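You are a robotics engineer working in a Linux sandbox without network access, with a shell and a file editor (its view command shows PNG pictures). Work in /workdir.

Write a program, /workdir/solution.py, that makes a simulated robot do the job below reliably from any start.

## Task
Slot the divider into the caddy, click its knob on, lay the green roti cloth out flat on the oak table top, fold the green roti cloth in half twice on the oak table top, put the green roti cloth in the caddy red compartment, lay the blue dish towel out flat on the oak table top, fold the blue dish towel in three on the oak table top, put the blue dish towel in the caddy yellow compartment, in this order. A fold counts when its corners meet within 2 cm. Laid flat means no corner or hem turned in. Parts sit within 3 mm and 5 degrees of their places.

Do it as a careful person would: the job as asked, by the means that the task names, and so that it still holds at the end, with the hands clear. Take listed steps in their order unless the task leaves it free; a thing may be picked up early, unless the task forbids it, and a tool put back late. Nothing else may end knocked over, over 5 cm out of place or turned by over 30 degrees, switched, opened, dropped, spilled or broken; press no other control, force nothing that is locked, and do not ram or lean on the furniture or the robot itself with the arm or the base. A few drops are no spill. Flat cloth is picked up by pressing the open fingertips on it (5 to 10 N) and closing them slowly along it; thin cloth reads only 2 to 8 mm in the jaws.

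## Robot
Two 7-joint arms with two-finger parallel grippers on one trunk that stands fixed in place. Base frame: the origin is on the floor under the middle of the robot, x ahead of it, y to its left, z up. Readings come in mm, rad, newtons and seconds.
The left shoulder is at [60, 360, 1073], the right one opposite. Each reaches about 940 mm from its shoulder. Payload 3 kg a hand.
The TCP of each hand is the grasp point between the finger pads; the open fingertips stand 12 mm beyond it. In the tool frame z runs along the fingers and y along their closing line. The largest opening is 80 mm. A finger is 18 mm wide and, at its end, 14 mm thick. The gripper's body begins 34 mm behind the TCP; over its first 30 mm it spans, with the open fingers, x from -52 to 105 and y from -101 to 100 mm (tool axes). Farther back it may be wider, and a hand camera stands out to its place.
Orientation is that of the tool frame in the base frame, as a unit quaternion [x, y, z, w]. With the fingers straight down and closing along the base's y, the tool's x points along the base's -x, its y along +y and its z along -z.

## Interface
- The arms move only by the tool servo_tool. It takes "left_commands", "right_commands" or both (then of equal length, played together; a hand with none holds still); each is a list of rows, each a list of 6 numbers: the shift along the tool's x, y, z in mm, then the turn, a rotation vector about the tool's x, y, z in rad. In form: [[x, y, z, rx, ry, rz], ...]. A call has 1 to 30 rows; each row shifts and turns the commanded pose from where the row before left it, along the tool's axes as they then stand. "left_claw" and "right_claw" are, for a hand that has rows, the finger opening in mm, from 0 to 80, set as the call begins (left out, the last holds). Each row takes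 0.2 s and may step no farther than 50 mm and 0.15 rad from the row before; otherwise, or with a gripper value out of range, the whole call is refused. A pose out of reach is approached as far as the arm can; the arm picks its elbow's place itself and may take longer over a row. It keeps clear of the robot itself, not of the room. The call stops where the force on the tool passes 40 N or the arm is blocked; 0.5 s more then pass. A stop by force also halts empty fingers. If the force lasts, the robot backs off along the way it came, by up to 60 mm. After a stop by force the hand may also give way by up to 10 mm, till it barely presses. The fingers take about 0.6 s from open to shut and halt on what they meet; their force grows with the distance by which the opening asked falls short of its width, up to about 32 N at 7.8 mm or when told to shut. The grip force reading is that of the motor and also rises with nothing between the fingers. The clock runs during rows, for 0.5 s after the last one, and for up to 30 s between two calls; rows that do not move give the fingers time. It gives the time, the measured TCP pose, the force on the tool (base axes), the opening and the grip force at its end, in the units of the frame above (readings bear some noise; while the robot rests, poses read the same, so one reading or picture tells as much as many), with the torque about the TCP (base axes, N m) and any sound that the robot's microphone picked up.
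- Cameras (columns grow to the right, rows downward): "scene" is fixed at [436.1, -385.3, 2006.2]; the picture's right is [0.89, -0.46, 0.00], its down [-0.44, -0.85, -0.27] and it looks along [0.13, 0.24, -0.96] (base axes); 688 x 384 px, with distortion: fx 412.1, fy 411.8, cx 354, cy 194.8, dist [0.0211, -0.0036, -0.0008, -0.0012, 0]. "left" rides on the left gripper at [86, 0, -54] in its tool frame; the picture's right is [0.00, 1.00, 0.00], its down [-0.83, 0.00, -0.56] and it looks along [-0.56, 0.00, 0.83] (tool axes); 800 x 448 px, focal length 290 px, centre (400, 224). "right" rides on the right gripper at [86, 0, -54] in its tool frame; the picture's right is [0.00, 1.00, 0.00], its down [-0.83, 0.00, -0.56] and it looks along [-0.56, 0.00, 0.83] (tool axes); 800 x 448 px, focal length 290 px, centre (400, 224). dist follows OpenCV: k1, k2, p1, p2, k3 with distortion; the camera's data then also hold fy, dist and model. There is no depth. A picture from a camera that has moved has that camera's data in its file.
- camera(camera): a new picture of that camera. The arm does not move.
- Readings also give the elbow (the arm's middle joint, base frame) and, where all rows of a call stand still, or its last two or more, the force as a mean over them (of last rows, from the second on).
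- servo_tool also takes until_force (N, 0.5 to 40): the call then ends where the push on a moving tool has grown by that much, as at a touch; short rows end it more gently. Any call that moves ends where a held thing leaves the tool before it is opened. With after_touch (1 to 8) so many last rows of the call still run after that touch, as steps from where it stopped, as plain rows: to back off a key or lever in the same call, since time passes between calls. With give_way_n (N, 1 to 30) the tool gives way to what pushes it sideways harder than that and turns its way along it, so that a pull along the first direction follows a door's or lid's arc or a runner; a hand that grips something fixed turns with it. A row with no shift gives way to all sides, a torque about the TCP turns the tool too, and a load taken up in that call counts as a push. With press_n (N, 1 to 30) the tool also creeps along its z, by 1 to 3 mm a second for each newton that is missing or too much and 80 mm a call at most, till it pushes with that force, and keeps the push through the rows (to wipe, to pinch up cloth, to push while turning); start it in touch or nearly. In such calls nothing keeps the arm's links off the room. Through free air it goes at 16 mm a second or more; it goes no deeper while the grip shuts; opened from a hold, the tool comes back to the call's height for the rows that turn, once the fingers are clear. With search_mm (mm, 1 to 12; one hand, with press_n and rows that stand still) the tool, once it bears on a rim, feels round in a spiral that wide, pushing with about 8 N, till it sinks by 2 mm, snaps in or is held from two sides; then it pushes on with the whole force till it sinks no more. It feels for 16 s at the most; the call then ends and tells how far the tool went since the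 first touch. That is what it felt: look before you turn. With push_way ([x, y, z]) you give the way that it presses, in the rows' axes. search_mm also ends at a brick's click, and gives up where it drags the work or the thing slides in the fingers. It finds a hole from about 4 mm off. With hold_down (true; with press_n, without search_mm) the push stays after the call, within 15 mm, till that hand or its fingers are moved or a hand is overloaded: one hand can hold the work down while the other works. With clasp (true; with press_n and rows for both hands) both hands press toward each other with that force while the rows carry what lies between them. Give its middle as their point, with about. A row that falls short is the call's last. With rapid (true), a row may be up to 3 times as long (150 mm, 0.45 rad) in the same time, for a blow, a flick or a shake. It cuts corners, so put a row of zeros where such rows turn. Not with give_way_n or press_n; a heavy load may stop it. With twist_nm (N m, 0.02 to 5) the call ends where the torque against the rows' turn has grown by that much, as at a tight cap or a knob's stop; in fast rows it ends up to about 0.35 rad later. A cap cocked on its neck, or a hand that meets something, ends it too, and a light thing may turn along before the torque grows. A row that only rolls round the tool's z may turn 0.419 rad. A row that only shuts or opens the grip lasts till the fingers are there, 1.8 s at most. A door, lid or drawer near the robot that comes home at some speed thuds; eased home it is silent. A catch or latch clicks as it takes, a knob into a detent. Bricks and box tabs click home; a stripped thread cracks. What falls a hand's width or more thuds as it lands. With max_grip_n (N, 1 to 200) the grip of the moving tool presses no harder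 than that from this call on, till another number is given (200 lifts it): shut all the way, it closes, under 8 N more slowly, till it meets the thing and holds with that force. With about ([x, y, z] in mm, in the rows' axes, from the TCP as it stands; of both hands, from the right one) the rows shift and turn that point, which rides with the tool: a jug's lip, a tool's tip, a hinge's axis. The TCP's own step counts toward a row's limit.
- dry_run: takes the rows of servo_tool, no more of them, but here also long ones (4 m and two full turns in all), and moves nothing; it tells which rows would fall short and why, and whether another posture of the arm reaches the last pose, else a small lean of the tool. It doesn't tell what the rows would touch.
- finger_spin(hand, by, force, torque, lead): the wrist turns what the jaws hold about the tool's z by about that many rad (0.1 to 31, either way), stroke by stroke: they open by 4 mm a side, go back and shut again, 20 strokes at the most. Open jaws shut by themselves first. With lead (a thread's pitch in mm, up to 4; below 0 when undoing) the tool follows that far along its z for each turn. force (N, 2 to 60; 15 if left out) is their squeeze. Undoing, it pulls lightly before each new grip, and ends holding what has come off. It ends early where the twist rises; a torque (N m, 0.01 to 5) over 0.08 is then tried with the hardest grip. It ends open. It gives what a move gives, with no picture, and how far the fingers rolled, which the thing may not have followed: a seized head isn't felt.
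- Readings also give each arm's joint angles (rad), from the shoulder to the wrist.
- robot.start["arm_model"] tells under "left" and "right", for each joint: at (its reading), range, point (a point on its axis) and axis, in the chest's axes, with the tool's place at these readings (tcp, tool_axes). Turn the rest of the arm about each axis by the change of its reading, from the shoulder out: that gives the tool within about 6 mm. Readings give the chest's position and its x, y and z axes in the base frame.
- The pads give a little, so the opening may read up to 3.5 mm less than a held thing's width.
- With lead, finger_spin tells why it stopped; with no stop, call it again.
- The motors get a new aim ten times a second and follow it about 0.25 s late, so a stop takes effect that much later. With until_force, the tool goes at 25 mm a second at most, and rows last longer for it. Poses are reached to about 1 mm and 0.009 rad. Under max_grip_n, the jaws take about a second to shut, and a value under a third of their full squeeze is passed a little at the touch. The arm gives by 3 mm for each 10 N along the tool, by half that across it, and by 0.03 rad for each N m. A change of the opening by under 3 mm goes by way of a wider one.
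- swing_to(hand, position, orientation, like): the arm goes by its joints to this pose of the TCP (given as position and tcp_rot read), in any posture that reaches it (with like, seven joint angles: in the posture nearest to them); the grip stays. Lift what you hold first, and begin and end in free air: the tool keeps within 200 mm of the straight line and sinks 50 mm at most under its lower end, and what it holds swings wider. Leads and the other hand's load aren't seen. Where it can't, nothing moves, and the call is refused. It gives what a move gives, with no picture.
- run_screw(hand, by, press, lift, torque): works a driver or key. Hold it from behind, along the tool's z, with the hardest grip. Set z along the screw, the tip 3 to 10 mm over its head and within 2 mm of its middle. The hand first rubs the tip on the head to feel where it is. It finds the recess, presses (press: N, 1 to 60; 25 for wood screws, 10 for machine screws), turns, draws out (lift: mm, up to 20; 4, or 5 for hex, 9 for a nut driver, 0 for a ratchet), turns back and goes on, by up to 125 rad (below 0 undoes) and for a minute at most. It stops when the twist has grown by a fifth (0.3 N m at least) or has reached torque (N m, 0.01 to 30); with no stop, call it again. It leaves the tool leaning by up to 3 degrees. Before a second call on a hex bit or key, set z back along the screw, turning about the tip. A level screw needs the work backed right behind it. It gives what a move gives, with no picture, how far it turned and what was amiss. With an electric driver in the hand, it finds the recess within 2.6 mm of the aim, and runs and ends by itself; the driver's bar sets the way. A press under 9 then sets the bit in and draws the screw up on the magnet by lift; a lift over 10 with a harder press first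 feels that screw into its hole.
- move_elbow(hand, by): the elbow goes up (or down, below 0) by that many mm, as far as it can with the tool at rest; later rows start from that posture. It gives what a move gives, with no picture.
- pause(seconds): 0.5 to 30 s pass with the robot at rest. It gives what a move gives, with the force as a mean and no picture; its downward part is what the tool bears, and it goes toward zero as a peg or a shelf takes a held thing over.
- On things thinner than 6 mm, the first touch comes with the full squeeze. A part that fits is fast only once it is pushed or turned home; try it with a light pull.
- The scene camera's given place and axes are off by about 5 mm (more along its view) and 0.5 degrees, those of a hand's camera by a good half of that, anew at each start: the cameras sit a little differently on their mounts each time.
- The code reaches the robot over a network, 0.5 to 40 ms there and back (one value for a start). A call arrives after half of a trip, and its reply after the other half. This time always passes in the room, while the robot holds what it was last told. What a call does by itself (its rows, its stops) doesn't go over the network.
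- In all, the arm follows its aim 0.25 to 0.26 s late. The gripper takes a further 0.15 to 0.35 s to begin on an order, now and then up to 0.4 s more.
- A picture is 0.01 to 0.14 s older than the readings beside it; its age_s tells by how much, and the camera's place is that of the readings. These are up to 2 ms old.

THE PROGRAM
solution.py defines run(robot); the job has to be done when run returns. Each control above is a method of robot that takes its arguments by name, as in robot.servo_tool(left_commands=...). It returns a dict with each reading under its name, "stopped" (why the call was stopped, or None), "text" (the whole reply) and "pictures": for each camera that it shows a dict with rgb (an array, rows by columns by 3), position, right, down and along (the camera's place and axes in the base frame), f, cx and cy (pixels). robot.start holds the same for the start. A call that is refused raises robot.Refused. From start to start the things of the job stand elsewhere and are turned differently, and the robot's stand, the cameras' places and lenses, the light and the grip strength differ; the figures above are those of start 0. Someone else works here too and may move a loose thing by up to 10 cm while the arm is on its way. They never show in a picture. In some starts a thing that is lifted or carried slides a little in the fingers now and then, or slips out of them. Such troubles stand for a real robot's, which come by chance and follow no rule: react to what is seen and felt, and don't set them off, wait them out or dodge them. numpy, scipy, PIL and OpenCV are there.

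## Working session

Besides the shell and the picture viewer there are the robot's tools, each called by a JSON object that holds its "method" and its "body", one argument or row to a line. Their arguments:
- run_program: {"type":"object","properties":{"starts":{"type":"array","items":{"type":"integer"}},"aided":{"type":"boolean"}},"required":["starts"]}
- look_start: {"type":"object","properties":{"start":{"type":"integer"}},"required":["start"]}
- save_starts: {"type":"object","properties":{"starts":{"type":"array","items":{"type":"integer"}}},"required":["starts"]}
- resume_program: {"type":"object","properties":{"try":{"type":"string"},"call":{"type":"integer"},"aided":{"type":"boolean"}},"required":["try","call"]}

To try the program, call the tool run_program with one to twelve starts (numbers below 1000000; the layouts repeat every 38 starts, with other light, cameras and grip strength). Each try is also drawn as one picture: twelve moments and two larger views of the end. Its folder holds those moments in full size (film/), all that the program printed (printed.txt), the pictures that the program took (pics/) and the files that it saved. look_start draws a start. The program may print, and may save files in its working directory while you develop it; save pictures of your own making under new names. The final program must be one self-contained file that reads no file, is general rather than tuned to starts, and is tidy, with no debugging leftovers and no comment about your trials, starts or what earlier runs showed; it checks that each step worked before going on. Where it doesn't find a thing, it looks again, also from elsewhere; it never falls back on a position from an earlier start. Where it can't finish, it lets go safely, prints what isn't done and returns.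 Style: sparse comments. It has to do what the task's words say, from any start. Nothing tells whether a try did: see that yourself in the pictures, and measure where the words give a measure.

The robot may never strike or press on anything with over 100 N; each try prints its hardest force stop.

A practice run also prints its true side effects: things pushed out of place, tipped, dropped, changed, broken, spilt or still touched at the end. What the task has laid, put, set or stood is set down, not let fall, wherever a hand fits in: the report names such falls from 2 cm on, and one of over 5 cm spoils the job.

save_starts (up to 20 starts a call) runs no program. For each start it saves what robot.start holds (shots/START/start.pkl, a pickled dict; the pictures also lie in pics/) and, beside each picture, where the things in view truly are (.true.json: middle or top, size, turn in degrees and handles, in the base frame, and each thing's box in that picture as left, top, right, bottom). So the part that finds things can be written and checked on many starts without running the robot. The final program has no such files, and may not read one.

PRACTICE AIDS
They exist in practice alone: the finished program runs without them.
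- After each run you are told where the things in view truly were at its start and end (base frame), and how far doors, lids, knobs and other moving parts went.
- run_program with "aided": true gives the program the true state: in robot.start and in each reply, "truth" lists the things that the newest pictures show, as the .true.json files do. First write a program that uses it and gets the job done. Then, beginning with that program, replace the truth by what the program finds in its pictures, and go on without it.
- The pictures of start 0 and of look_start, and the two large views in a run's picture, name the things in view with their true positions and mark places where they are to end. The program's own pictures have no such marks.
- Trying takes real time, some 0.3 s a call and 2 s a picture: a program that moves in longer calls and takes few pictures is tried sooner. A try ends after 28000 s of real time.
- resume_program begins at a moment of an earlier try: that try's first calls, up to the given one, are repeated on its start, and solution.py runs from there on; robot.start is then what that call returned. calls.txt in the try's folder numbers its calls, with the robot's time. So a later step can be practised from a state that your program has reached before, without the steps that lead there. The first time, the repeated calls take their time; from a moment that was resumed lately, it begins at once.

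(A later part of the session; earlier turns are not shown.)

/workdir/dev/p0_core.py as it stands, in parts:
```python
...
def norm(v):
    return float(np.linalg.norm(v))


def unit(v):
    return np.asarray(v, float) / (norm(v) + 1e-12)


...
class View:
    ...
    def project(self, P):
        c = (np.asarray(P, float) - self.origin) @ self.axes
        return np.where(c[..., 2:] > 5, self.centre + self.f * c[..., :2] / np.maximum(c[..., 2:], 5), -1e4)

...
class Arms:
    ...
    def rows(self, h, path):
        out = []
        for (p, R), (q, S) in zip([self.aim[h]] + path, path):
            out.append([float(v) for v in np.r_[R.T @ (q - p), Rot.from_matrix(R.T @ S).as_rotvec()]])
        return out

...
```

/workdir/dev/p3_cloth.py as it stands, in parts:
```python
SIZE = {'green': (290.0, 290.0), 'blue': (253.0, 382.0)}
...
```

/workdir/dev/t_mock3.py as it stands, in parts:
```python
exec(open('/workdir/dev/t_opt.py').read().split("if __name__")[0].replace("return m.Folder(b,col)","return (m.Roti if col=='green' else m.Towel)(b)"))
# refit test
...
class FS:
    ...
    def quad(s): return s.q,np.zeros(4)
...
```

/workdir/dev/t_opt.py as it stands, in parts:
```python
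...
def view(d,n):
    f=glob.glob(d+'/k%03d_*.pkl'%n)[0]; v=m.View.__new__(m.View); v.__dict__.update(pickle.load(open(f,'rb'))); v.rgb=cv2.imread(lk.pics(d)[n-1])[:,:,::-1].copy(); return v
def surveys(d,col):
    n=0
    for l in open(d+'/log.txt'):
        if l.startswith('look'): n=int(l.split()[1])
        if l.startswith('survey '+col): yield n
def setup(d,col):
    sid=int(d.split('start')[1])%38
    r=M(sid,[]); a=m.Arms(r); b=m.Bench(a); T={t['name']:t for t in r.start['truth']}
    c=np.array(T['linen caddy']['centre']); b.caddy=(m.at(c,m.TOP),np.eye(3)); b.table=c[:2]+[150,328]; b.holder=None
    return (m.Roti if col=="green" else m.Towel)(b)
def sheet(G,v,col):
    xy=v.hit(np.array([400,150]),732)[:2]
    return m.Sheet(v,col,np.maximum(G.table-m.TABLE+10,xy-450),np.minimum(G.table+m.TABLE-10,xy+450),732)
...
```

```bash
cd /workdir; cat runs/040_start177/printed.txt | head; grep -v "^look" runs/040_start177/log.txt | cut -c1-330 | head -60
```

```text
AGAIN Not done (it is not standing anywhere in sight): slot the divider; click the knob on; lay the roti cloth flat; fold the roti cloth; put the roti cloth into the red compartment; lay the towel flat; fold the towel; put the towel into the yellow compartment
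find caddy 100.0 [576.3, -275.1, 733.0]
caddy [579.0, -277.3, 729.8] -0.3 99.7 [1.9, -0.8, -0.1, 0.1, 0.1, 0.1] [-1.3, 2.0, 4.1, 0.1, -0.1, 0.1]
sighted
sighted
sighted (93, [769.5, -19.4, 742.3])
sighted (93, [851.2, -190.7, 760.3])
close [8522.5, -1924.7, 7603.2] 70.7
   mine near [852.2, -192.5, 760.3] 68.7
close [8517.0, -1937.7, 7603.2] 81.2
   mine near [851.7, -193.8, 760.3] 68.7
gripped t 24.8 [] ('l', [499.3, 439.1, 978.9], [-0.3, 0.8, -0.1], 79.9, array([-0.555, -0.18 ,  0.379,  2.52 ,  0.098,  0.796, -1.155])) ('r', [851.4, -193.8, 775.4], [-1.2, 0.3, -0.5], 7.6, array([ 0.216,  1.236, -0.07 ,  0.887,  0.281,  0.909, -1.171]))
lifted t 26.1 [] ('l', [499.4, 439.0, 978.8], [-0.4, 0.0, 0.2], 79.9, array([-0.555, -0.18 ,  0.379,  2.52 ,  0.098,  0.796, -1.155])) ('r', [848.8, -198.1, 802.6], [-0.1, 0.2, -0.4], 7.6, array([ 0.216,  1.15 , -0.072,  0.972,  0.279,  0.909, -1.169]))
ended t 31.5 ['stopped in row 10 (right hand): the held thing left the tool; the commanded pose is now the measured one'] ('l', [578.0, 60.4, 920.2], [0.0, -0.3, 0.2], 79.9, array([-0.253,  0.386,  0.724,  2.183,  0.686,  0.503, -1.754])) ('r', [580.5, -269.3, 873.7], [0.1, -0.2, -0.3], 0.0, array([ 0.742,  0.267, -0.522,  2.426
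ended t 32.2 ['stopped in row 1 (right hand): the held thing left the tool; the commanded pose is now the measured one'] ('l', [578.7, 60.3, 920.5], [0.4, 1.0, 0.5], 79.9, array([-0.251,  0.386,  0.724,  2.183,  0.686,  0.501, -1.752])) ('r', [580.9, -268.8, 873.9], [0.1, 1.1, -0.5], 0.0, array([ 0.744,  0.265, -0.524,  2.428,  
refit [5791.8, -2763.1, 7298.2] 1.3 85.9
sits [0.0, 0.0, 29.4] -0.1 47.2
   mine seated [579.0, -269.3, 763.3] -0.0
sighted
sighted
sighted
sighted
sighted
```

```bash
cd /workdir; cp solution.py dev/sol_040.py
cat > solution.py <<'E'
import time, os
def run(robot):
    open('a.txt', 'w').write('a'); t0 = os.stat('a.txt').st_mtime
    for k in range(3):
        robot.pause(seconds=3)
    open('b.txt', 'w').write('b'); print(t0 % 10000, os.stat('b.txt').st_mtime % 10000)
E
head -5 runs/040_start160/calls.txt | cut -c1-200
```

```text
1 2.6 s servo_tool
2 2.6 s camera
3 3.4 s camera
4 6.3 s servo_tool
5 6.4 s camera
```

{"method": "resume_program", "body": {
  "try": "040_start160",
  "call": 1
}}

```text
start 160: the program ran to its end; ended at 13 s after 3 calls; force stops 0; side effects: none; picture: runs/041_start160/film.png
truly, at the start (base frame, mm): caddy divider middle [769.0, -219.0, 767.0], turned 3.0 degrees; divider knob middle [871.0, -135.0, 742.0], turned -139.0 degrees; green roti cloth middle [511.0, 290.0, 747.0]; oak table top top [680.0, -50.0, 730.0], turned -90.0 degrees; caddy red compartment top [530.0, -467.0, 736.0], turned -90.0 degrees; blue dish towel middle [784.0, 245.0, 745.0]; caddy yellow compartment top [530.0, -280.0, 736.0], turned -90.0 degrees; linen caddy middle [530.0, -378.0, 755.0], turned -90.0 degrees
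truly, at the end (base frame, mm): caddy divider middle [769.0, -219.0, 767.0], turned 3.0 degrees; divider knob middle [871.0, -135.0, 742.0], turned -139.0 degrees; green roti cloth middle [511.0, 290.0, 747.0]; oak table top top [680.0, -50.0, 730.0], turned -90.0 degrees; caddy red compartment top [530.0, -467.0, 736.0], turned -90.0 degrees; blue dish towel middle [784.0, 245.0, 745.0]; caddy yellow compartment top [530.0, -280.0, 736.0], turned -90.0 degrees; linen caddy middle [530.0, -378.0, 755.0], turned -90.0 degrees
9722.799583673477 9740.192292451859
```

{"method": "resume_program", "body": {
  "try": "040_start161",
  "call": 1
}}

```text
start 161: the program ran to its end; ended at 12 s after 3 calls; force stops 0; side effects: none; picture: runs/042_start161/film.png
truly, at the start (base frame, mm): caddy divider middle [839.0, -167.0, 767.0], turned -11.0 degrees; divider knob middle [749.0, -45.0, 742.0], turned -82.0 degrees; green roti cloth middle [525.0, 403.0, 749.0]; oak table top top [730.0, 50.0, 730.0], turned -90.0 degrees; caddy red compartment top [580.0, -367.0, 736.0], turned -90.0 degrees; blue dish towel middle [785.0, 248.0, 749.0]; caddy yellow compartment top [580.0, -180.0, 736.0], turned -90.0 degrees; linen caddy middle [580.0, -278.0, 755.0], turned -90.0 degrees; divider holder middle [839.0, -167.0, 741.0], turned -101.0 degrees; chilli cup middle [590.0, 725.0, 753.0], turned -90.0 degrees; turmeric cup middle [675.0, 725.0, 753.0], turned -90.0 degrees
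truly, at the end (base frame, mm): caddy divider middle [839.0, -167.0, 767.0], turned -11.0 degrees; divider knob middle [749.0, -45.0, 742.0], turned -82.0 degrees; green roti cloth middle [525.0, 403.0, 749.0]; oak table top top [730.0, 50.0, 730.0], turned -90.0 degrees; caddy red compartment top [580.0, -367.0, 736.0], turned -90.0 degrees; blue dish towel middle [785.0, 248.0, 749.0]; caddy yellow compartment top [580.0, -180.0, 736.0], turned -90.0 degrees; linen caddy middle [580.0, -278.0, 755.0], turned -90.0 degrees
9790.097192525864 9806.33372926712
```

```bash
cd /workdir; cp dev/sol_040.py solution.py
```

```text
(no output)
```

```bash
cd /workdir; cat dev/gv.py; for s in 153 156 160 161 170 171 176; do echo "== $s"; cat runs/040_start$s/printed.txt | cut -c1-900; done
```

```text
import sys,glob,cv2,numpy as np
# gv.py out pattern runs... : one row per run of the debug pictures whose names match
import re
S=int(sys.argv[2]); rows=[]
for r in sys.argv[4:]:
  for d in sorted(glob.glob(f'/workdir/runs/{r}*')):
    ims=[]; ws=[]
    for f in sorted(glob.glob(d+'/[cswpqj][0-9]*.png'),key=lambda f:f.split('/')[-1][1:4]):
        n=f.split('/')[-1]
        if not re.search(sys.argv[3],n): continue
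        im=cv2.imread(f)
        if n[0]=='w':
            ws.append(im)
            if len(ws)<2: continue
            im=np.vstack(ws); ws=[]
        elif n[0]=='s':
            m=((im[...,0]==0)&(im[...,1]==255)&(im[...,2]==255))|((im[...,0]==0)&(im[...,1]==0)&(im[...,2]==255))
            ys,xs=np.nonzero(m)
            if len(xs): c=((xs.min()+xs.max())/2,(ys.min()+ys.max())/2); k=int(max(np.ptp(xs),np.ptp(ys),130)+50); im=cv2.getRectSubPix(cv2.copyMakeBorder(im,200,200,200,200,0),(k,k),(c[0]+200,c[1]+200))
        elif n[0]=='q': im=im[:,100:700]
        elif n[0]=='j': pass
        elif n[0]=='p': im=im[0:448,176:624]
        else: im=im[10:230,290:510]
        sc=S/im.shape[0]; im=cv2.resize(im,(int(im.shape[1]*sc),S),interpolation=cv2.INTER_AREA if sc<1 else cv2.INTER_CUBIC)
        cv2.putText(im,d.split('start')[1]+' '+n[1:-4],(3,S-5),0,0.42,(0,255,255),1); ims.append(im)
    row=[]
    for im in ims:
        if sum(i.shape[1] for i in row)+im.shape[1]>2000: rows.append(np.hstack(row)); row=[]
        row.append(im)
    if row: rows.append(np.hstack(row))
if len(sys.argv[1].split(':'))>1:
    out=[]; 
    for r in rows:
        if out and out[-1].shape[1]+r.shape[1]+6<=2000: out[-1]=np.hstack([out[-1],r[:,:6]*0,r])
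        else: out.append(r)
    rows=out
W=max(r.shape[1] for r in rows)
cv2.imwrite('/workdir/view/'+sys.argv[1].split(':')[0]+'.png',np.vstack([cv2.copyMakeBorder(r,0,2,0,W-r.shape[1],0) for r in rows]))
== 153
rigid t72 onel onel | 30 next | 62 hem | 82 d21 g30 s8 hem | 83 d16 g22 s6 hem | 84 d19 g25 s5 hem | 82 d17 g24 s4 hem | 81 d16 g21 s9 hem | 83 d18 g24 s9 hem | 82 d16 g22 s5 hem | 81 d15 g21 s10 onel | 37 Not done (it would not lie flat): lay the roti cloth flat; fold the roti cloth; put the roti cloth into the red compartment; lay the towel flat; fold the towel; put the towel into the yellow compartment
== 156
rigid t68 onel onel | 37 next | 61 hem | 81 d7 g6 s15 hem | 83 d7 g8 s6 w 9.3 2.1 (8 8 L287 o-16,-16 s-3) [ 288 146 296 144 d4 ] w 3.3 10.2 MISS [ 293 145 289 147 ] w 3.9 3.0 [ 159 177 151 157 d31 ] BAD w 2.9 relax [ 150 173 156 149 d23 ] BAD t414
| 43 onel relax | 47 hem | 53 next | 50 next | 67 hem | 66 hem relax | 92 d12 g15 s31 hem | 98 d5 g5 s7 w 2.7 2.4 [ 130 261 132 261 d3 ] REDO it is out of reach t725
== 160
AGAIN rigid t84 onel onel | 40 next | 60 hem | 84 d19 g20 s5 hem | 84 d15 g17 s0 hem | 83 d13 g15 s8 hem relax | 82 d11 g10 s8 hem | 81 d12 g14 s10 hem | 83 d9 g10 s7 w 4.2 1.8 (3 3 L285 o-32,-13 s-23) [ 302 153 293 143 d8 ] w 2.9 2.9 [ 149 152 145 151 d2 ] relax w 6.4 [ 139 149 143 148 d4 ] t554
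| 41 onel | 39 next | 36 next | 37 onel | 37 next | 50 hem | 81 hem | 98 d6 g7 s1 hem | 98 d6 g6 s-1 w 3.6 3.6 [ 131 263 133 259 d4 ] w 6.8 5.0 [ 255 130 259 141 d7 ] t932
== 161
rigid t68 onel relax onel | 28 skew | 52 hem | 81 d12 g10 s9 hem | 83 d8 g8 s7 w 2.1 2.0 (4 3 L287 o5,-9 s0) [ 296 141 293 146 d10 ] w 3.1 2.9 [ 158 159 141 143 d13 ] BAD relax w 3.5 [ 152 162 138 143 d17 ] BAD t402
| 45 onel | 50 hem | 74 hem | 90 d18 g20 s44 hem | 74 hem | 99 d10 g14 s-3 hem | 98 d4 g5 s-1 hem | 95 d7 g9 s14 hem | 95 d5 g4 s17 next | 84 d14 g11 s51 hem | 96 d5 g5 s24 w 2.6 2.9 [ 131 261 126 261 d6 ] REDO it is out of reach t820
== 170
rigid t73 relax onel onel | 27 next | 61 hem | 83 d9 g5 s9 hem | 84 d3 g3 s5 w 4.2 2.9 (10 8 L291 o-14,-20 s3) [ 294 142 297 144 d5 ] w 8.2 3.3 MISS [ 288 144 294 144 ] w 3.3 10.3 MISS [ 293 142 296 146 ] w 3.9 3.4 [ 159 157 146 146 d15 ] BAD relax w 4.3 [ 158 162 141 144 d13 ] BAD t457
| 35 onel | 54 next | 64 MISS hem | 61 hem | 57 hem | 66 onel | 35 skew | 62 hem | 99 d11 g11 s-1 hem | 99 d12 g14 s0 hem | 97 d12 g16 s3 w 3.2 3.1 [ 99 395 102 383 d9 ] BAD REDO it is out of reach t850
== 171
rigid t71 onel onel | 36 skew | 58 hem | 82 d6 g1 s7 w 10.1 2.0 (4 15 L296 o-18,-23 s-2) [ 294 146 290 144 d5 ] w 2.8 3.0 [ 157 151 146 145 d7 ] relax w 2.7 [ 152 164 150 143 d15 ] BAD t337
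| 44 onel | 52 hem | 48 next | 71 hem | 98 d7 g7 s0 hem | 96 d7 g10 s16 hem relax | 97 d7 g8 s2 hem | 99 d6 g7 s0 w 3.1 2.7 [ 132 263 131 256 d3 ] w 4.8 3.9 [ 256 145 261 135 d13 ] BAD t697
== 176
rigid t70 onel onel | 34 skew | 51 hem | 81 d18 g19 s10 hem | 82 d9 g9 s7 hem | 82 d20 g21 s5 hem | 82 d17 g18 s12 hem | 82 d16 g16 s9 hem | 82 d17 g18 s8 hem | 82 d15 g16 s11 hem | 81 d18 g19 s7 onel relax | 34 Not done (it would not lie flat): lay the roti cloth flat; fold the roti cloth; put the roti cloth into the red compartment; lay the towel flat; fold the towel; put the towel into the yellow compartment
```

```bash
cd /workdir; python dev/gv.py a 200 'one|next|skew|hem' 040_start153 040_start176 040_start160; python -c "
import cv2; im=cv2.imread('view/a.png'); print(im.shape); cv2.imwrite('view/a.png', im[:1010])"
```

```text
(1212, 2000, 3)
```

View /workdir/view/a.png

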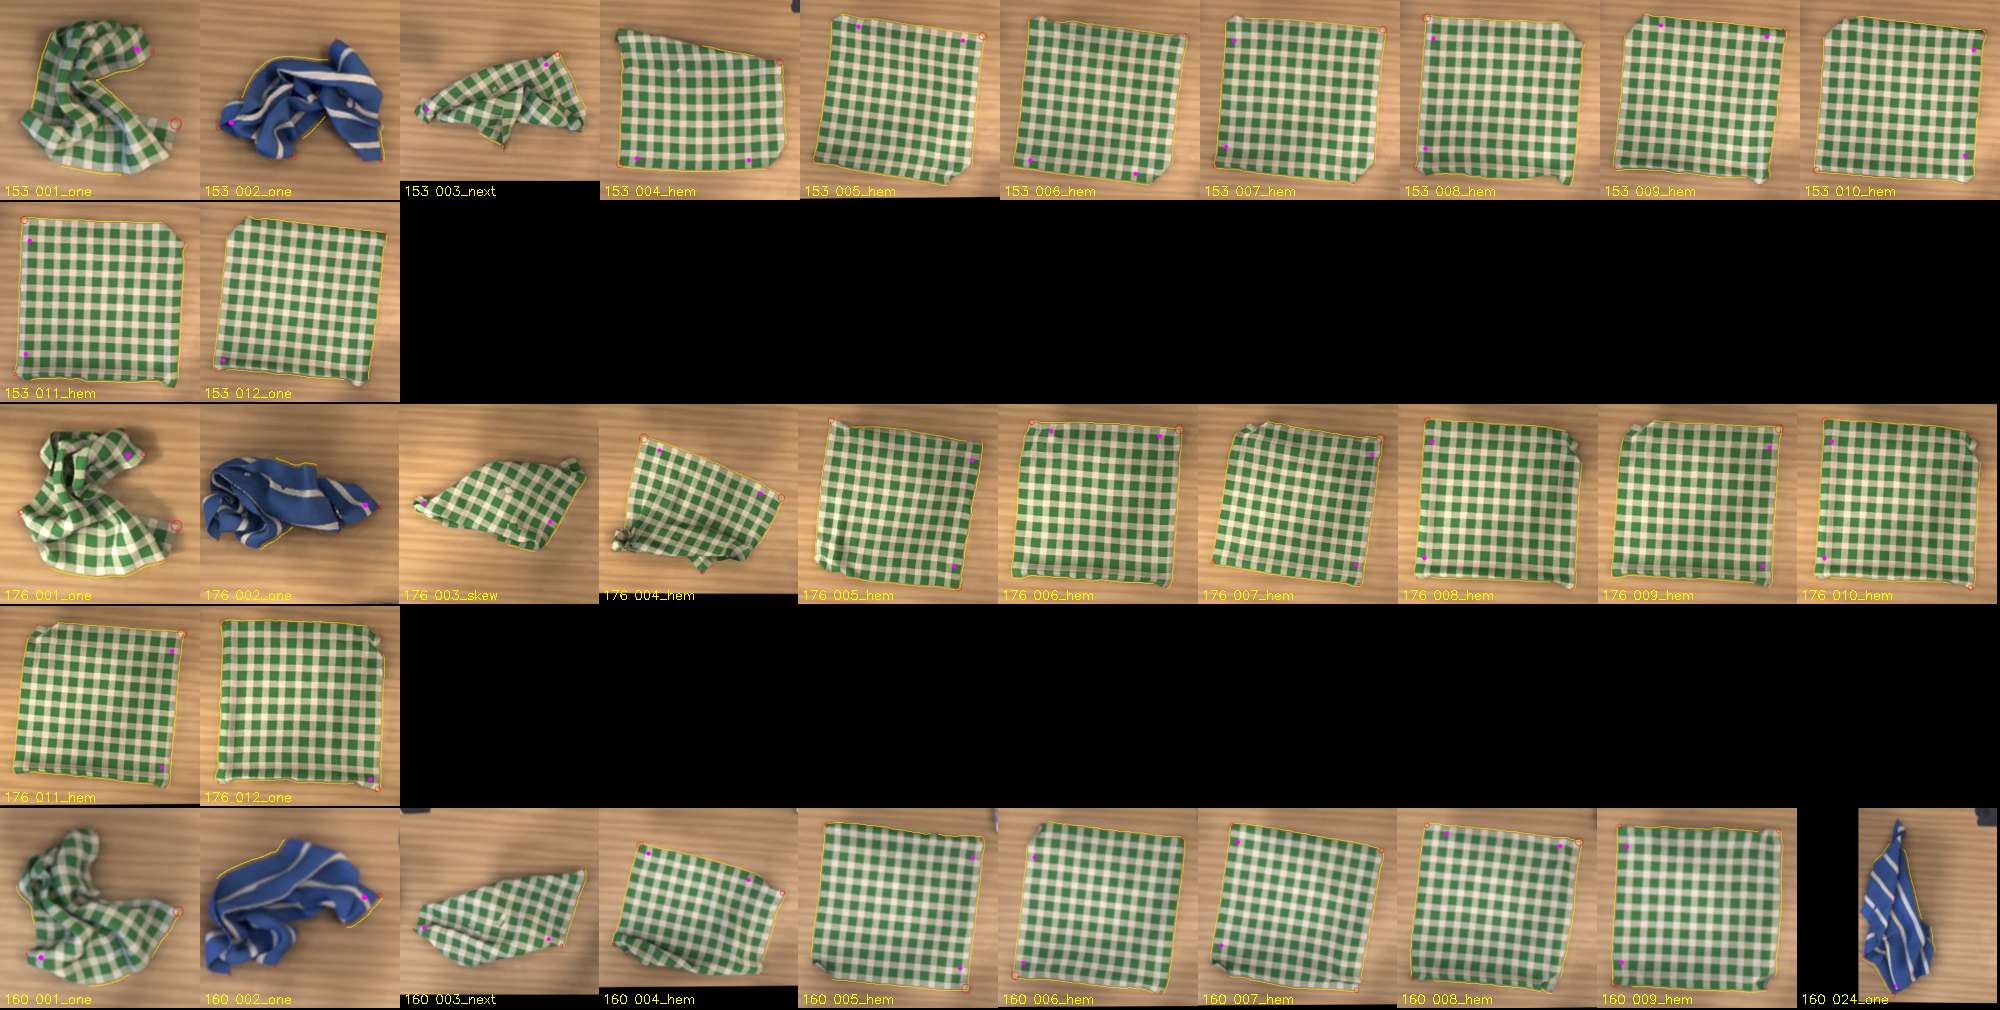

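```bash
cd /workdir; cat dev/t_opt.py | head -40; ls runs/040_start153/pics | head -50 | tr '\n' ' '; grep -c look runs/040_start153/log.txt
```

```text
exec(open('/workdir/dev/t_mock.py').read().split('for sid in')[0])
import cv2, lk
def view(d,n):
    f=glob.glob(d+'/k%03d_*.pkl'%n)[0]; v=m.View.__new__(m.View); v.__dict__.update(pickle.load(open(f,'rb'))); v.rgb=cv2.imread(lk.pics(d)[n-1])[:,:,::-1].copy(); return v
def surveys(d,col):
    n=0
    for l in open(d+'/log.txt'):
        if l.startswith('look'): n=int(l.split()[1])
        if l.startswith('survey '+col): yield n
def setup(d,col):
    sid=int(d.split('start')[1])%38
    r=M(sid,[]); a=m.Arms(r); b=m.Bench(a); T={t['name']:t for t in r.start['truth']}
    c=np.array(T['linen caddy']['centre']); b.caddy=(m.at(c,m.TOP),np.eye(3)); b.table=c[:2]+[150,328]; b.holder=None
    return (m.Roti if col=="green" else m.Towel)(b)
def sheet(G,v,col):
    xy=v.hit(np.array([400,150]),732)[:2]
    return m.Sheet(v,col,np.maximum(G.table-m.TABLE+10,xy-450),np.minimum(G.table+m.TABLE-10,xy+450),732)
if __name__=='__main__':
  col=sys.argv[1]; ims=[]
  for name in sys.argv[2:]:
    d='/workdir/runs/'+name; G=setup(d,col)
    for n in surveys(d,col):
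        s=sheet(G,view(d,n),col)
        if s.area>0.85*np.prod(m.SIZE[col]): continue
        o=sorted(G.options(s,14),key=lambda o:-o[0])
        im=np.ascontiguousarray(np.clip(s.img[:,:,::-1]*1.2,0,255).astype(np.uint8)); pt=lambda p:tuple(int(x) for x in p-s.lo)
        for k0,mm in s.hems: cv2.polylines(im,[np.int32((s.rim-s.lo-3*s.inward)[(k0+np.arange(mm))%len(s.rim)])],False,(0,255,255),2)
        for c in s.corners: cv2.circle(im,pt(c.point),int(4+12*c.square),(0,0,255),2)
        if o:
            for p,R in o[0][1].values(): cv2.circle(im,pt(p),9,(255,0,255),-1)
        im=cv2.getRectSubPix(cv2.copyMakeBorder(im,300,300,300,300,0),(500,500),tuple(s.middle-s.lo+300))
        im=cv2.resize(np.ascontiguousarray(im.transpose(1,0,2)[::-1,::-1]),(215,215),interpolation=cv2.INTER_AREA)
        cv2.putText(im,'%s %d '%(name[-3:],n)+('%s %d'%(o[0][4],o[0][0]) if o else '-'),(3,210),0,0.45,(0,255,255),1); ims.append(im)
  ims+=[ims[0]*0]*(-len(ims)%9)
  cv2.imwrite('/workdir/view/a.png',np.vstack([np.hstack(ims[k:k+9]) for k in range(0,len(ims),9)]))
000_left.json 000_left.png 000_right.json 000_right.png 000_scene.json 000_scene.png 002_right.json 002_right.png 003_left.json 003_left.png 006_left.json 006_left.png 007_right.json 007_right.png 009_left.json 009_left.png 010_right.json 010_right.png 013_right.json 013_right.png 015_right.json 015_right.png 028_left.json 028_left.png 034_left.json 034_left.png 040_left.json 040_left.png 042_right.json 042_right.png 045_right.json 045_right.png 047_right.json 047_right.png 058_left.json 058_left.png 059_right.json 059_right.png 066_left.json 066_left.png 069_left.json 069_left.png 071_left.json 071_left.png 089_left.json 089_left.png 105_left.json 105_left.png 107_left.json 107_left.png 32
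```

```bash
cd /workdir; cat > dev/t_ear.py <<'E'
exec(open('/workdir/dev/t_opt.py').read().split("if __name__")[0])
col=sys.argv[1]; rows=[]
for name in sys.argv[2:]:
    d='/workdir/runs/'+name; G=setup(d,col); ims=[]
    for n in surveys(d,col):
        v=view(d,n); s=sheet(G,v,col)
        if s.area<0.9*np.prod(m.SIZE[col]): continue
        q,_=s.quad(); k=np.argmax(np.linalg.norm(s.rim[:,None]-q,axis=2).min(0))
        u,w=m.unit(q[(k+1)%4]-q[k]),m.unit(q[k-1]-q[k])
        X,Y=np.meshgrid(np.arange(-15,75,0.4),np.arange(-15,75,0.4))
        P=q[k]+X[...,None]*u+Y[...,None]*w
        im=cv2.remap(v.rgb,v.project(np.dstack([P,np.full_like(X,732)])).astype(np.float32),None,cv2.INTER_CUBIC)[:,:,::-1]
        im=np.clip(im*(220/np.percentile(im,99)),0,255).astype(np.uint8); cv2.putText(im,'%s %d'%(name[-3:],n),(3,220),0,0.45,(0,255,255),1); ims.append(im)
    ims=(ims+[ims[0]*0]*8)[:8]; rows.append(np.hstack(ims))
cv2.imwrite('/workdir/view/a.png',np.vstack(rows))
E
python dev/t_ear.py green 040_start153 040_start176 040_start160
```

```text
(no output)
```

View /workdir/view/a.png

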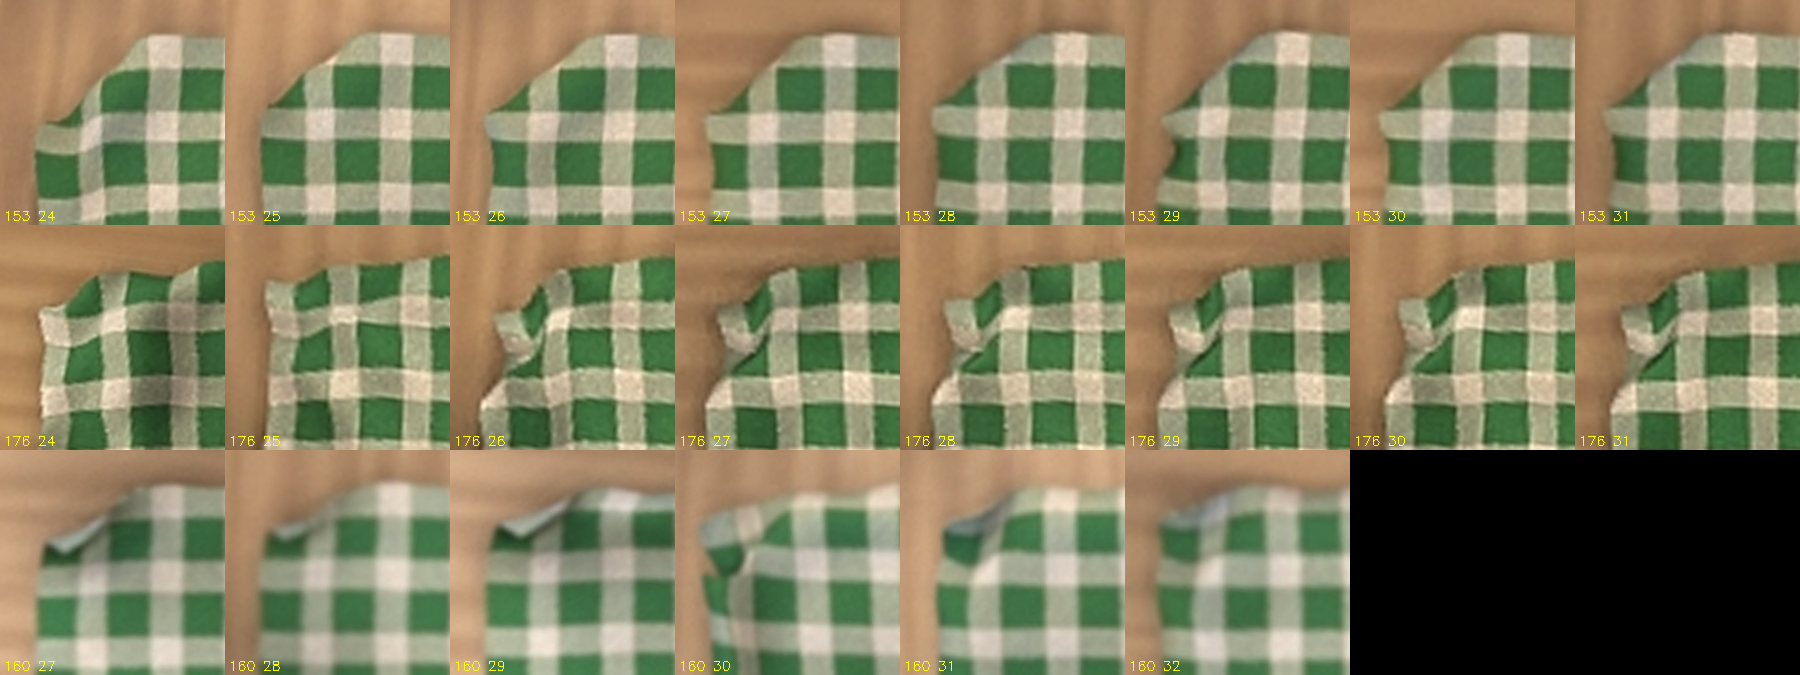

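```bash
cd /workdir; python dev/gv.py a:1 260 'jaws' 040_start160 040_start171 040_start161; python -c "
import cv2; im=cv2.imread('view/a.png'); print(im.shape)"
```

```text
(786, 1836, 3)
```

View /workdir/view/a.png

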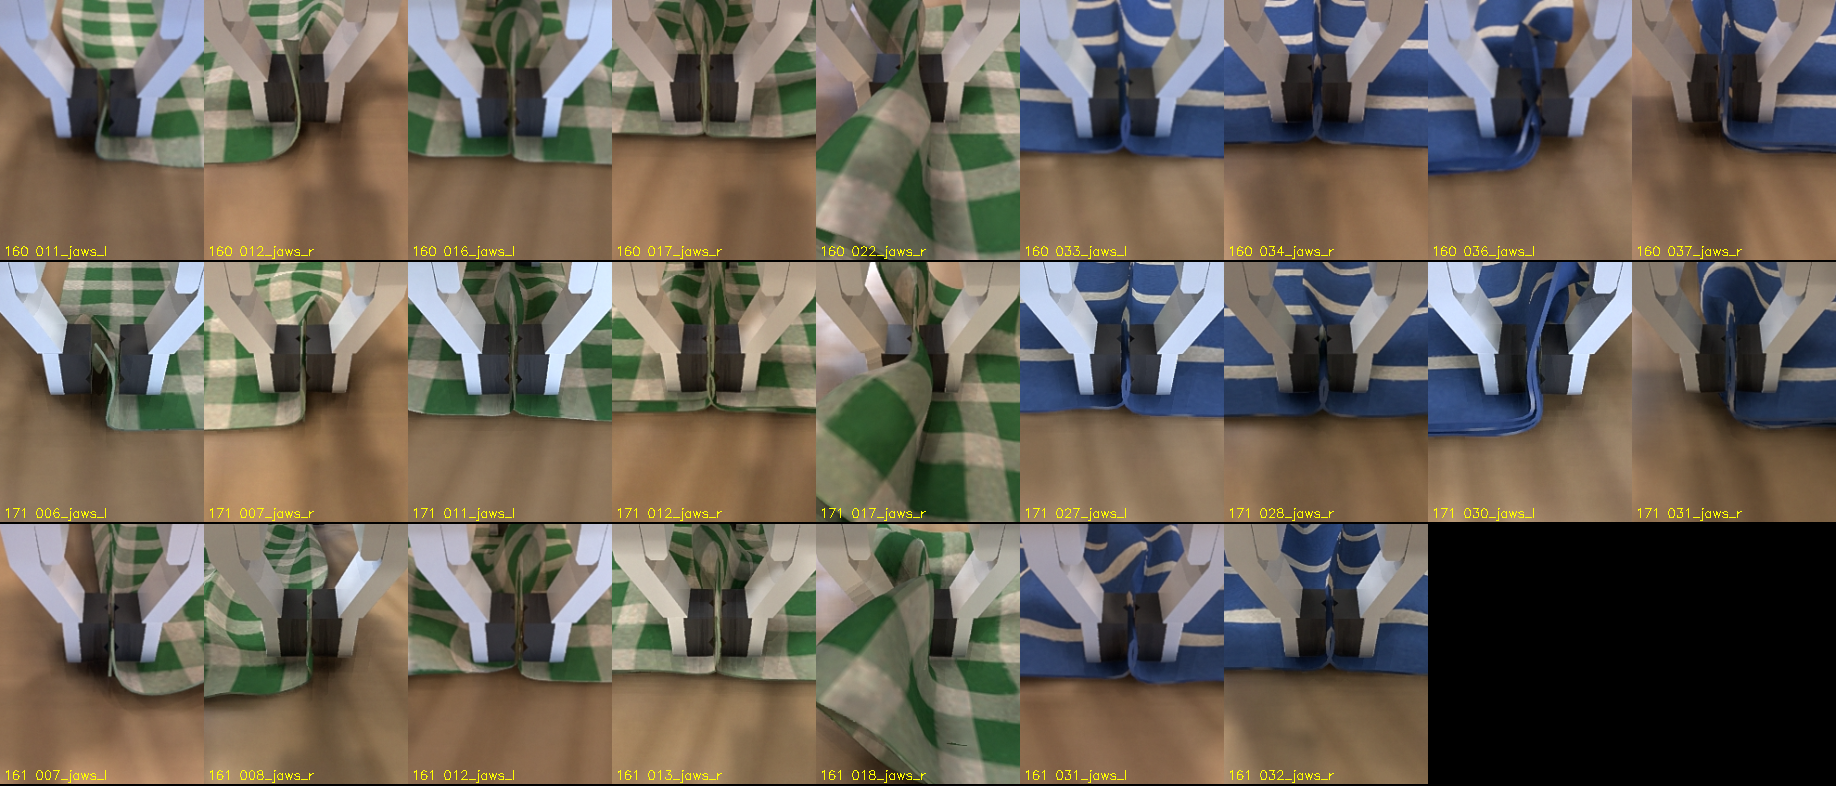

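```bash
cd /workdir; sed -n 1,140p dev/old_p4_v2.py; cat dev/t_mock3.py; sed -n 1,60p dev/t_mock.py
```

```text
class Folder(Linen):
    """Folding a flat cloth, and putting it into its compartment."""
    done = 0

    def lift(self, plans, opening):
        """Pinch at the two points of the first plan whose stops are in reach; gives the stops and how the hands stand."""
        a = self.arms
        for ends, route in plans:
            orders = sorted((ends, ends[::-1]), key=lambda e: abs(wrap(heading(e[0] - e[1]) - 1.4)))
            for (left, right), splay in itertools.product(orders, (0, 0.12, 0.22)):
                centre, angle, span = (left + right) / 2, wrap(heading(left - right) - 1.5) + 1.5, norm(left - right)
                if not -0.45 < angle < 3.4:
                    continue
                grips, stops = self.duo(centre, angle, span, 0, 0, splay / 2), [(centre, angle, 0, 0)] + route(centre, angle)
                if a.can(self.duo(centre, angle, span, 110, 0, splay / 2), grips, *self.sweep(span, stops, splay)):
                    log('lift', centre, angle * 57.3, span, splay)  #dbg
                    if not self.pinch({h: (p[:2], R) for h, (p, R) in grips.items()}, opening):
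                        raise Trouble('the pinch missed')
                    print('w', a.width('left'), a.width('right'), end=' ')  #dbg
                    wide_spy(self, 'pinch')  #dbg
                    return stops, span, splay
        raise Trouble('it is out of reach')

    def measure(self, size, under, over, height):
        """The corners of the folded cloth, whose sides tell by how much its plies miss each other."""
        s = self.survey(height)
        q, dents = s.quad()
        print('[', *np.int32(sides_of(q)), 'd%d' % dents.max(), ']', end=' ')  #dbg
        draw(s, 'fold')  #dbg
        closeups(self, q, size)  #dbg
        excess = np.sort(sides_of(q)) - np.repeat(size, 2)
        if dents.max() > 20 or excess.min() < -under or excess.max() > over:
            if TRIES == 1: print('BAD', end=' '); return q  #dbg
            raise Trouble('the corners do not meet')
        return q

    def free_corner(self, h, guess, along, across):
        """Where the hem and the side meet near guess; the cloth lies toward along and across from there."""
        s = Sheet(self.arms.look(h), self.colour, guess - 85, guess + 85, TOP + 2)
        if s.area:
            draw(s, 'free' + h[0], [guess])  #dbg
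            axes = np.array([along, across])
            cells = (s.lo + np.argwhere(s.mask)[:, ::-1] - guess) @ axes.T
            found = np.percentile(cells, 1, axis=0)
            for k in (0, 1, 0):
                strip = cells[abs(cells[:, 1 - k] - found[1 - k] - 36) < 12, k]
                found[k] = np.percentile(strip, 1) if len(strip) > 200 else math.inf
            if abs(found).max() < 50:
                print('%d,%d' % tuple(found), end=' ')  #dbg
                return guess + found @ axes
        print('UNSEEN', end=' ')  #dbg
        return guess

    def halve(self, q, sides, middle, bearing, margin, inset, opening):
        """Hang the cloth up by one side, lay its lower half down, turn back and lay the held corners on the free ones.

        The hands stand along bearing for it; gives the way from the corners to the new crease."""
        a, half = self.arms, SIZE[self.colour][0] / 2
        tab = inset + opening / 2
        hang = 2 * half - tab
        facing = lambda centre, angle: np.sign(perp(way(angle)) @ (q.mean(0) - centre))

        def back(hem, angle, sense):
            arc = (-0.04, 1.05, 0), (0.29, 0.88, 0), (0.61, 0.58, 0.1), (0.83, 0.36, 0.25)
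            stops = [(half - 2 - x * (half - tab), z * (half - tab), tilt) for x, z, tilt in arc] + [(tab - 2, 25, 0.5)]
            return [(hem + x * sense * perp(way(angle)), angle, z, -sense * tilt) for x, z, tilt in stops]

        def route(centre, angle):
            sense, inward = facing(centre, angle), unit(q.mean(0) - centre)
            out = sense * perp(way(bearing))
            hem = middle - out * half / 2
            up = [(centre + x * inward, angle, z, 0) for x, z in ((20, 70), (110, hang + 45))]
            down = [(hem + x * out, bearing, hang + z, 0) for x, z in ((-53, 45), (-53, 16), (72, -14), (177, -119))]
            return up + down + back(hem, bearing, sense)
        plans = [(crease(q, k - 1, 1 - inset / (2 * half), margin), route) for k in sides]
        stops, span, splay = self.lift(plans, opening)
        sense, span = facing(*stops[0][:2]), span - 2
        out = sense * perp(way(bearing))
        a.move(*self.sweep(span, stops[:4], splay), step=32)
        a.hold(HANDS, 3)
        spy(self, 'hang')  #dbg
        a.move(*self.sweep(span, stops[3:7], splay), step=32)
        reach = max(margin, 14) + span / 2
        left, right = (self.free_corner(h, middle - out * half / 2 + SIDE[h] * reach * way(bearing), out, -SIDE[h] * way(bearing)) for h in HANDS)
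        a.move(*self.sweep(span, stops[6:7] + back((left + right) / 2, heading(left - right), sense), splay), step=24)
        say(a, 'laid')  #dbg
        spy(self, 'laid')  #dbg
        a.hold(HANDS, 2, claw=56)
        self.last = (left + right) / 2 + out * half / 2
        self.out = out  #dbg
        return out

    def halve_twice(self, q):
        """Gives the corners of the packet and the side to lift it by."""
        self.halve(q, (1, 0, 3, 2), vec(max(580, self.edge + 170), max(self.border + 80, 60)), 0.05, self.margin, 14, 40)
        q = self.measure((144, 290), 18, 18, 370)
        near = self.edge < 360
        out = self.halve(q, (3, 1) if near else (1, 3), vec(max(self.edge + 210, 575) if near else 575, self.border + 70), math.pi / 2, 14, 16, 44)
        q = self.measure(PACKET['green'], 18, 18, 280)
        return q, [np.argmax((q + np.roll(q, -1, 0)) @ out)]

    def in_three(self, q):
        """The crease two thirds along is carried over to the hem; gives the corners and the sides to lift it by."""
        side = 0 if norm(q[1] - q[0]) > norm(q[2] - q[1]) else 1
        hem = (q[side] + q[side - 1]) / 2

        def arc(c, angle):
            ahead, r = unit(hem - c), norm(hem - c) / 2 - 23
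            return [(c + ahead * r * (1 - math.cos(t)), angle, (r + 12) * math.sin(t) ** 0.9, 0)
                    for t in np.linspace(0, math.pi, 11)[1:-1]] + [(c + ahead * 2 * r, angle, 14, 0)]
        stops, span, splay = self.lift([(crease(q, side, 2 / 3, 18), arc)], 50)
        self.arms.move(*self.sweep(span, stops, splay), step=26)
        self.arms.hold(HANDS, 3, claw=66)
        self.last = hem + 85 * unit(q.mean(0) - hem)
        q = self.measure(PACKET['blue'], 18, 20, 360)
        return q, np.argsort(sides_of(q))[:2]

    def bay(self, x=0.0, y=0.0):
        return self.bench.inside(x, np.mean(BAY[self.colour]) + y, 0)[:2]

    def look_into_bay(self):
        view = self.look_down('right', self.bay(0, -25), 300, 1.57)
        if not self.bench.refit(view):
            self.bench.find_caddy()
            view = self.look_down('right', self.bay(0, -25), 300, 1.57)
            self.bench.refit(view)
        return view

    def stowing(self, q, side, inset, opening, h, sense, facing, back, tilt):
        """The grip, and the poses that bring the hanging packet over its compartment and lay it in there."""
        a = self.arms
        p, ahead = (q[side] + q[(side + 1) % 4]) / 2, sense * self.bench.caddy[1][:2, 0]
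        inward = perp(unit(q[(side + 1) % 4] - q[side]))
        g, hang = p + inset * inward, PACKET[self.colour][1] - inset - opening / 2
        yaw = heading(sense * ahead) + facing * math.pi / 2
        lifted = lambda t, height: a.stretched(h, over(g + t * hang * inward, height), tool(yaw + heading(-inward) - heading(ahead)))
        inside = lambda x, height, lean: a.stretched(h, over(self.bay(sense * x), height), tool(yaw, lean, heading(ahead)))
        end = min(HALF[0] - WALL - 14 - inset - opening / 2, 90)
exec(open('/workdir/dev/t_opt.py').read().split("if __name__")[0].replace("return m.Folder(b,col)","return (m.Roti if col=='green' else m.Towel)(b)"))
# refit test
d='/workdir/runs/039_start114'; G=setup(d,'blue'); b=G.bench; b.caddy=(m.vec(530.8,-377.9,729.6),m.turn(m.UP,-0.0016))
print(b.refit(view(d,81)), b.caddy[0], open('log.txt').read())
class FS:
    area=1
    def __init__(s,q): s.q=q
    def quad(s): return s.q,np.zeros(4)
for sid in (0,29,26,3,4,5,8,1,2,6,7):
  for col in ('green','blue'):
    G=setup('start%d'%sid,col); a=G.arms; m.CLOSE=False; m.draw=lambda *x:None
    G.pinch=lambda grips,o,t=0: (a.move(a.rise(),m.above(grips,3),claw=1), True)[-1]
    W,L=m.SIZE[col]; f=G.place(L,max(W,257))
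    box=lambda c,u,l,w: np.array([c+x*l/2*u+y*w/2*m.perp(u) for x,y in((-1,-1),(1,-1),(1,1),(-1,1))])
    q=box(f.centre,f.u,L,W)
    seq=[lambda:box(G.last,m.way(0.2),290,145),lambda:box(G.last,m.way(0),145,145)] if col=='green' else [lambda:box(f.point(127,0),f.u,127,253)]
    G.survey=lambda h=0: FS(seq.pop(0)())
    G.free_corner=lambda h,hem,out,side:(hem+145*side,0)
    try:
        q=G.fold(q); G.stow(q); print(sid,col,G.table.round(),'ok',[round(a.spare(h,*a.aim[h])) for h in m.HANDS])
    except m.Trouble as e: print(sid,col,G.table.round(),e)
import sys, os, numpy as np, importlib.util, pickle, glob
sys.path.insert(0,'/workdir/dev')
from mock import Mock
os.makedirs('/tmp/mock',exist_ok=True); os.chdir('/tmp/mock')
spec=importlib.util.spec_from_file_location('sol','/workdir/solution.py'); m=importlib.util.module_from_spec(spec); spec.loader.exec_module(m)
class M(Mock):
    def camera(s, camera):
        p=np.array(s.r[camera+'_position']); R=m.Rot.from_quat(s.r[camera+'_tcp_rot']).as_matrix()
        rgb=np.full((448,800,3),(180,140,100),np.uint8)
        return {'pictures':{camera:dict(rgb=rgb,position=p+R@m.CAMERA_AT,right=R[:,1],down=R@[-.83,0,-.56],along=R@[-.56,0,.83],f=290,cx=400,cy=224)}}
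for sid in (0,29,26,3,4):
    r=M(sid,[]); a=m.Arms(r); b=m.Bench(a)
    T={t['name']:t for t in r.start['truth']}
    c=np.array(T['linen caddy']['centre']); b.caddy=(m.at(c,m.TOP),np.eye(3)); b.table=c[:2]+[150,328]; b.holder=None
    G=m.Folder(b,'green')
    f=G.place(290,290); q=np.array([f.point(x,y) for x,y in((-145,-145),(145,-145),(145,145),(-145,145))])
    G.pinch=lambda grips,o: (a.move(a.rise(),{h:(m.over(p,3),R) for h,(p,R) in grips.items()},claw=1), print({h:np.round(p) for h,(p,R) in grips.items()}), True)[-1]
    def measure(size,*k):
        u=G.out; v=m.perp(u); L=145 ; W=size[1]
        pts=np.array([G.last+x*L/2*u+y*W/2*v for x,y in((-1,-1),(1,-1),(1,1),(-1,1))])
        return np.array(sorted(pts,key=lambda p:m.heading(p-G.last)))
    G.measure=measure; G.free_corner=lambda h,hem,out,side:(hem+145*side,0)
    mv=a.move
    def move(*st,**k):
        mv(*st,**k); print('   ',len(st),{h:np.round(a.aim[h][0]).tolist() for h in m.HANDS}, [round(min([a.spare(h,*s[h]) for s in st if h in s] or [0])) for h in m.HANDS], [round(min([a.radius(h,s[h][0]) for s in st if h in s] or [0])) for h in m.HANDS])
    a.move=move
    print('==',sid,b.table,np.round(q).tolist()); print(G.quarter(G.halve(q)))
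```

```bash
cd /workdir; for d in runs/038_start*; do echo $d $(ls $d | grep -E '^[cspwqj][0-9].*png' | sed 's/.png//' | tr '\n' ' ' | cut -c1-420); done; cat runs/038_start109/printed.txt runs/038_start88/printed.txt| cut -c1-400
```

```text
runs/038_start103 c015_half c016_half p008_hang_l p009_hang_r p012_laid_l p013_laid_r q026_stow q027_stow q028_stow s001_one s002_one s003_hem s004_hem s005_flat s010_freel s011_freer s014_fold s017_one s018_skew s019_skew s020_hem s021_hem s022_flat s025_fold s029_stowed w006_pinch_l w007_pinch_r w023_pinch_l w024_pinch_r
runs/038_start109 c015_half c016_half c026_quarter p008_hang_l p009_hang_r p012_laid_l p013_laid_r p019_hang_l p020_hang_r p023_laid_l p024_laid_r q035_stow q036_stow q037_stow q039_stow q040_stow q041_stow s001_one s002_one s003_skew s004_hem s005_flat s010_freel s011_freer s014_fold s021_freel s022_freer s025_fold s027_stowed s028_one s029_hem s030_hem s031_flat s034_fold s038_stowed s042_stowed w006_pinch_l w007_pinch_r w017_pinch_
runs/038_start111 c017_half c018_half c028_quarter p010_hang_l p011_hang_r p014_laid_l p015_laid_r p021_hang_l p022_hang_r p025_laid_l p026_laid_r q039_stow q040_stow q041_stow q043_stow q044_stow q045_stow q047_stow q048_stow q049_stow s001_one s002_one s003_skew s004_hem s005_hem s006_hem s007_flat s012_freel s013_freer s016_fold s023_freel s024_freer s027_fold s029_stowed s030_stowed s031_one s032_skew s033_skew s034_hem s035_flat
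runs/038_start88 c016_half c026_quarter p009_hang_l p010_hang_r p013_laid_l p014_laid_r p019_hang_l p020_hang_r p023_laid_l p024_laid_r q042_stow q043_stow q044_stow q046_stow q047_stow q048_stow s001_one s002_one s003_skew s004_skew s005_hem s006_flat s011_freel s012_freer s015_fold s021_freel s022_freer s025_fold s027_stowed s028_one s029_skew s030_skew s031_skew s032_skew s033_one s034_skew s035_hem s036_hem s037_hem s038_flat s04
runs/038_start90
runs/038_start92
runs/038_start93 c015_half p008_hang_l p009_hang_r p012_laid_l p013_laid_r p018_hang_l p019_hang_r p022_laid_l p023_laid_r q035_stow q036_stow q037_stow s001_one s002_one s003_skew s004_hem s005_flat s010_freel s011_freer s014_fold s020_freel s021_freer s024_fold s025_stowed s026_one s027_skew s028_skew s029_hem s030_hem s031_flat s034_fold s038_stowed w006_pinch_l w007_pinch_r w016_pinch_l w017_pinch_r w032_pinch_l w033_pinch_r
runs/038_start99 c021_half c022_half p014_hang_l p015_hang_r p018_laid_l p019_laid_r q032_stow q033_stow q034_stow q036_stow q037_stow q038_stow q040_stow q041_stow q042_stow s001_one s002_one s003_hem s004_hem s005_hem s006_hem s007_hem s008_hem s009_hem s010_hem s011_flat s016_freel s017_freer s020_fold s023_one s024_hem s025_hem s026_hem s027_hem s028_flat s031_fold s035_stowed s039_stowed s043_stowed w012_pinch_l w013_pinch_r w02
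rigid t67 onel onel | 35 skew | 54 hem | 83 d3 s4 w 2.1 2.1 13,-1 -9,2 [ 285 142 295 147 d8 ] w 2.7 2.7 6,8 1,-20 [ 150 156 137 160 d19 ] stow 120 0.4 r 1 1 1 [4.4] [ 144 148 132 161 d6 ] t306
| 45 onel relax | 55 hem | 74 hem | 98 d7 s-1 w 3.0 2.9 [ 130 263 134 259 d4 ] stow 185 0.4 l 1 -1 2 [10.8] [ 235 129 225 139 d14 ] stow 185 0.4 l 1 -1 1 [8.3] [ 223 154 152 150 d17 ] REDO its compartment is out of reach t529
rigid t66 onel onel | 30 MISS skew | 29 skew | 51 hem | 82 d4 s6 w 1.9 2.4 7,32 49,-39 [ 289 147 301 139 d11 ] w 8.9 1.7 -28,-36 -9,22 relax [ 140 155 160 190 d17 ] BAD stow 120 0.4 r 1 1 1 [6.6] [ 111 169 173 118 d17 ] REDO it came unfolded t333
| 37 onel | 38 skew | 38 skew | 59 skew | 35 skew | 42 onel | 31 skew | 57 hem | 84 d8 s67 hem | 83 d8 s62 hem | 98 d6 s0 w 2.7 2.9 [ 128 274 146 258 d22 ] BAD stow 185 0.4 r -1 -1 0 [5.3] [ 229 145 238 130 d21 ] stow 185 0.4 r -1 -1 3 [5.0] [ 227 140 202 135 d17 ] REDO its compartment is out of reach t748
```

```bash
cd /workdir; python dev/gv.py a 235 '^[cspw]0(1[5-9]|2[0-8])_(pinch|hang|laid|free|fold|quarter)' 038_start109 038_start111 038_start88 038_start93; python -c "
import cv2; im=cv2.imread('view/a.png'); print(im.shape)"; cat runs/038_start111/printed.txt runs/038_start93/printed.txt | cut -c1-330
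```

```text
(1659, 1974, 3)
rigid t68 onel onel | 42 skew | 54 hem | 81 d4 s11 hem | 82 d2 s12 hem | 84 d3 s4 w 2.2 1.9 -7,3 -7,-1 [ 293 142 294 145 d3 ] w 2.7 1.7 -26,-31 -4,5 [ 140 164 156 178 d26 ] BAD stow 120 0.4 r 1 1 1 [2.8] [ 125 146 149 152 d16 ] stow 120 0.4 r 1 1 1 [3.4] [ 128 148 147 140 d8 ] t416
| 31 onel | 38 skew | 35 skew | 59 hem | 98 d6 s3 w 2.5 2.8 [ 135 263 131 260 d5 ] stow 185 0.4 l 1 -1 2 [6.7] [ 219 128 218 127 d5 ] stow 185 0.4 l 1 -1 1 [6.4] [ 206 132 203 120 d18 ] stow 185 0.4 l 1 -1 1 [7.1] [ 175 134 208 122 d16 ] REDO it would not lie neatly t705
RETRY rigid t69 onel onel | 29 skew | 40 hem | 83 d7 s8 w 2.4 1.9 9,6 41,24 [ 303 158 239 132 d15 ] BAD w 2.5 1.4 -26,-40 20,19 [ 97 221 186 181 d22 ] BAD stow 120 0.4 r 1 1 1 [4.4] [ 138 170 172 153 d24 ] REDO its compartment is out of reach t315
| 47 onel | 47 skew | 61 skew | 67 hem | 97 d4 s11 hem | 99 d4 s0 w 2.8 2.7 [ 131 263 132 259 d4 ] stow 185 0.4 l 1 -1 2 [5.8] [ 241 121 209 166 d14 ] REDO it came unfolded t571
```

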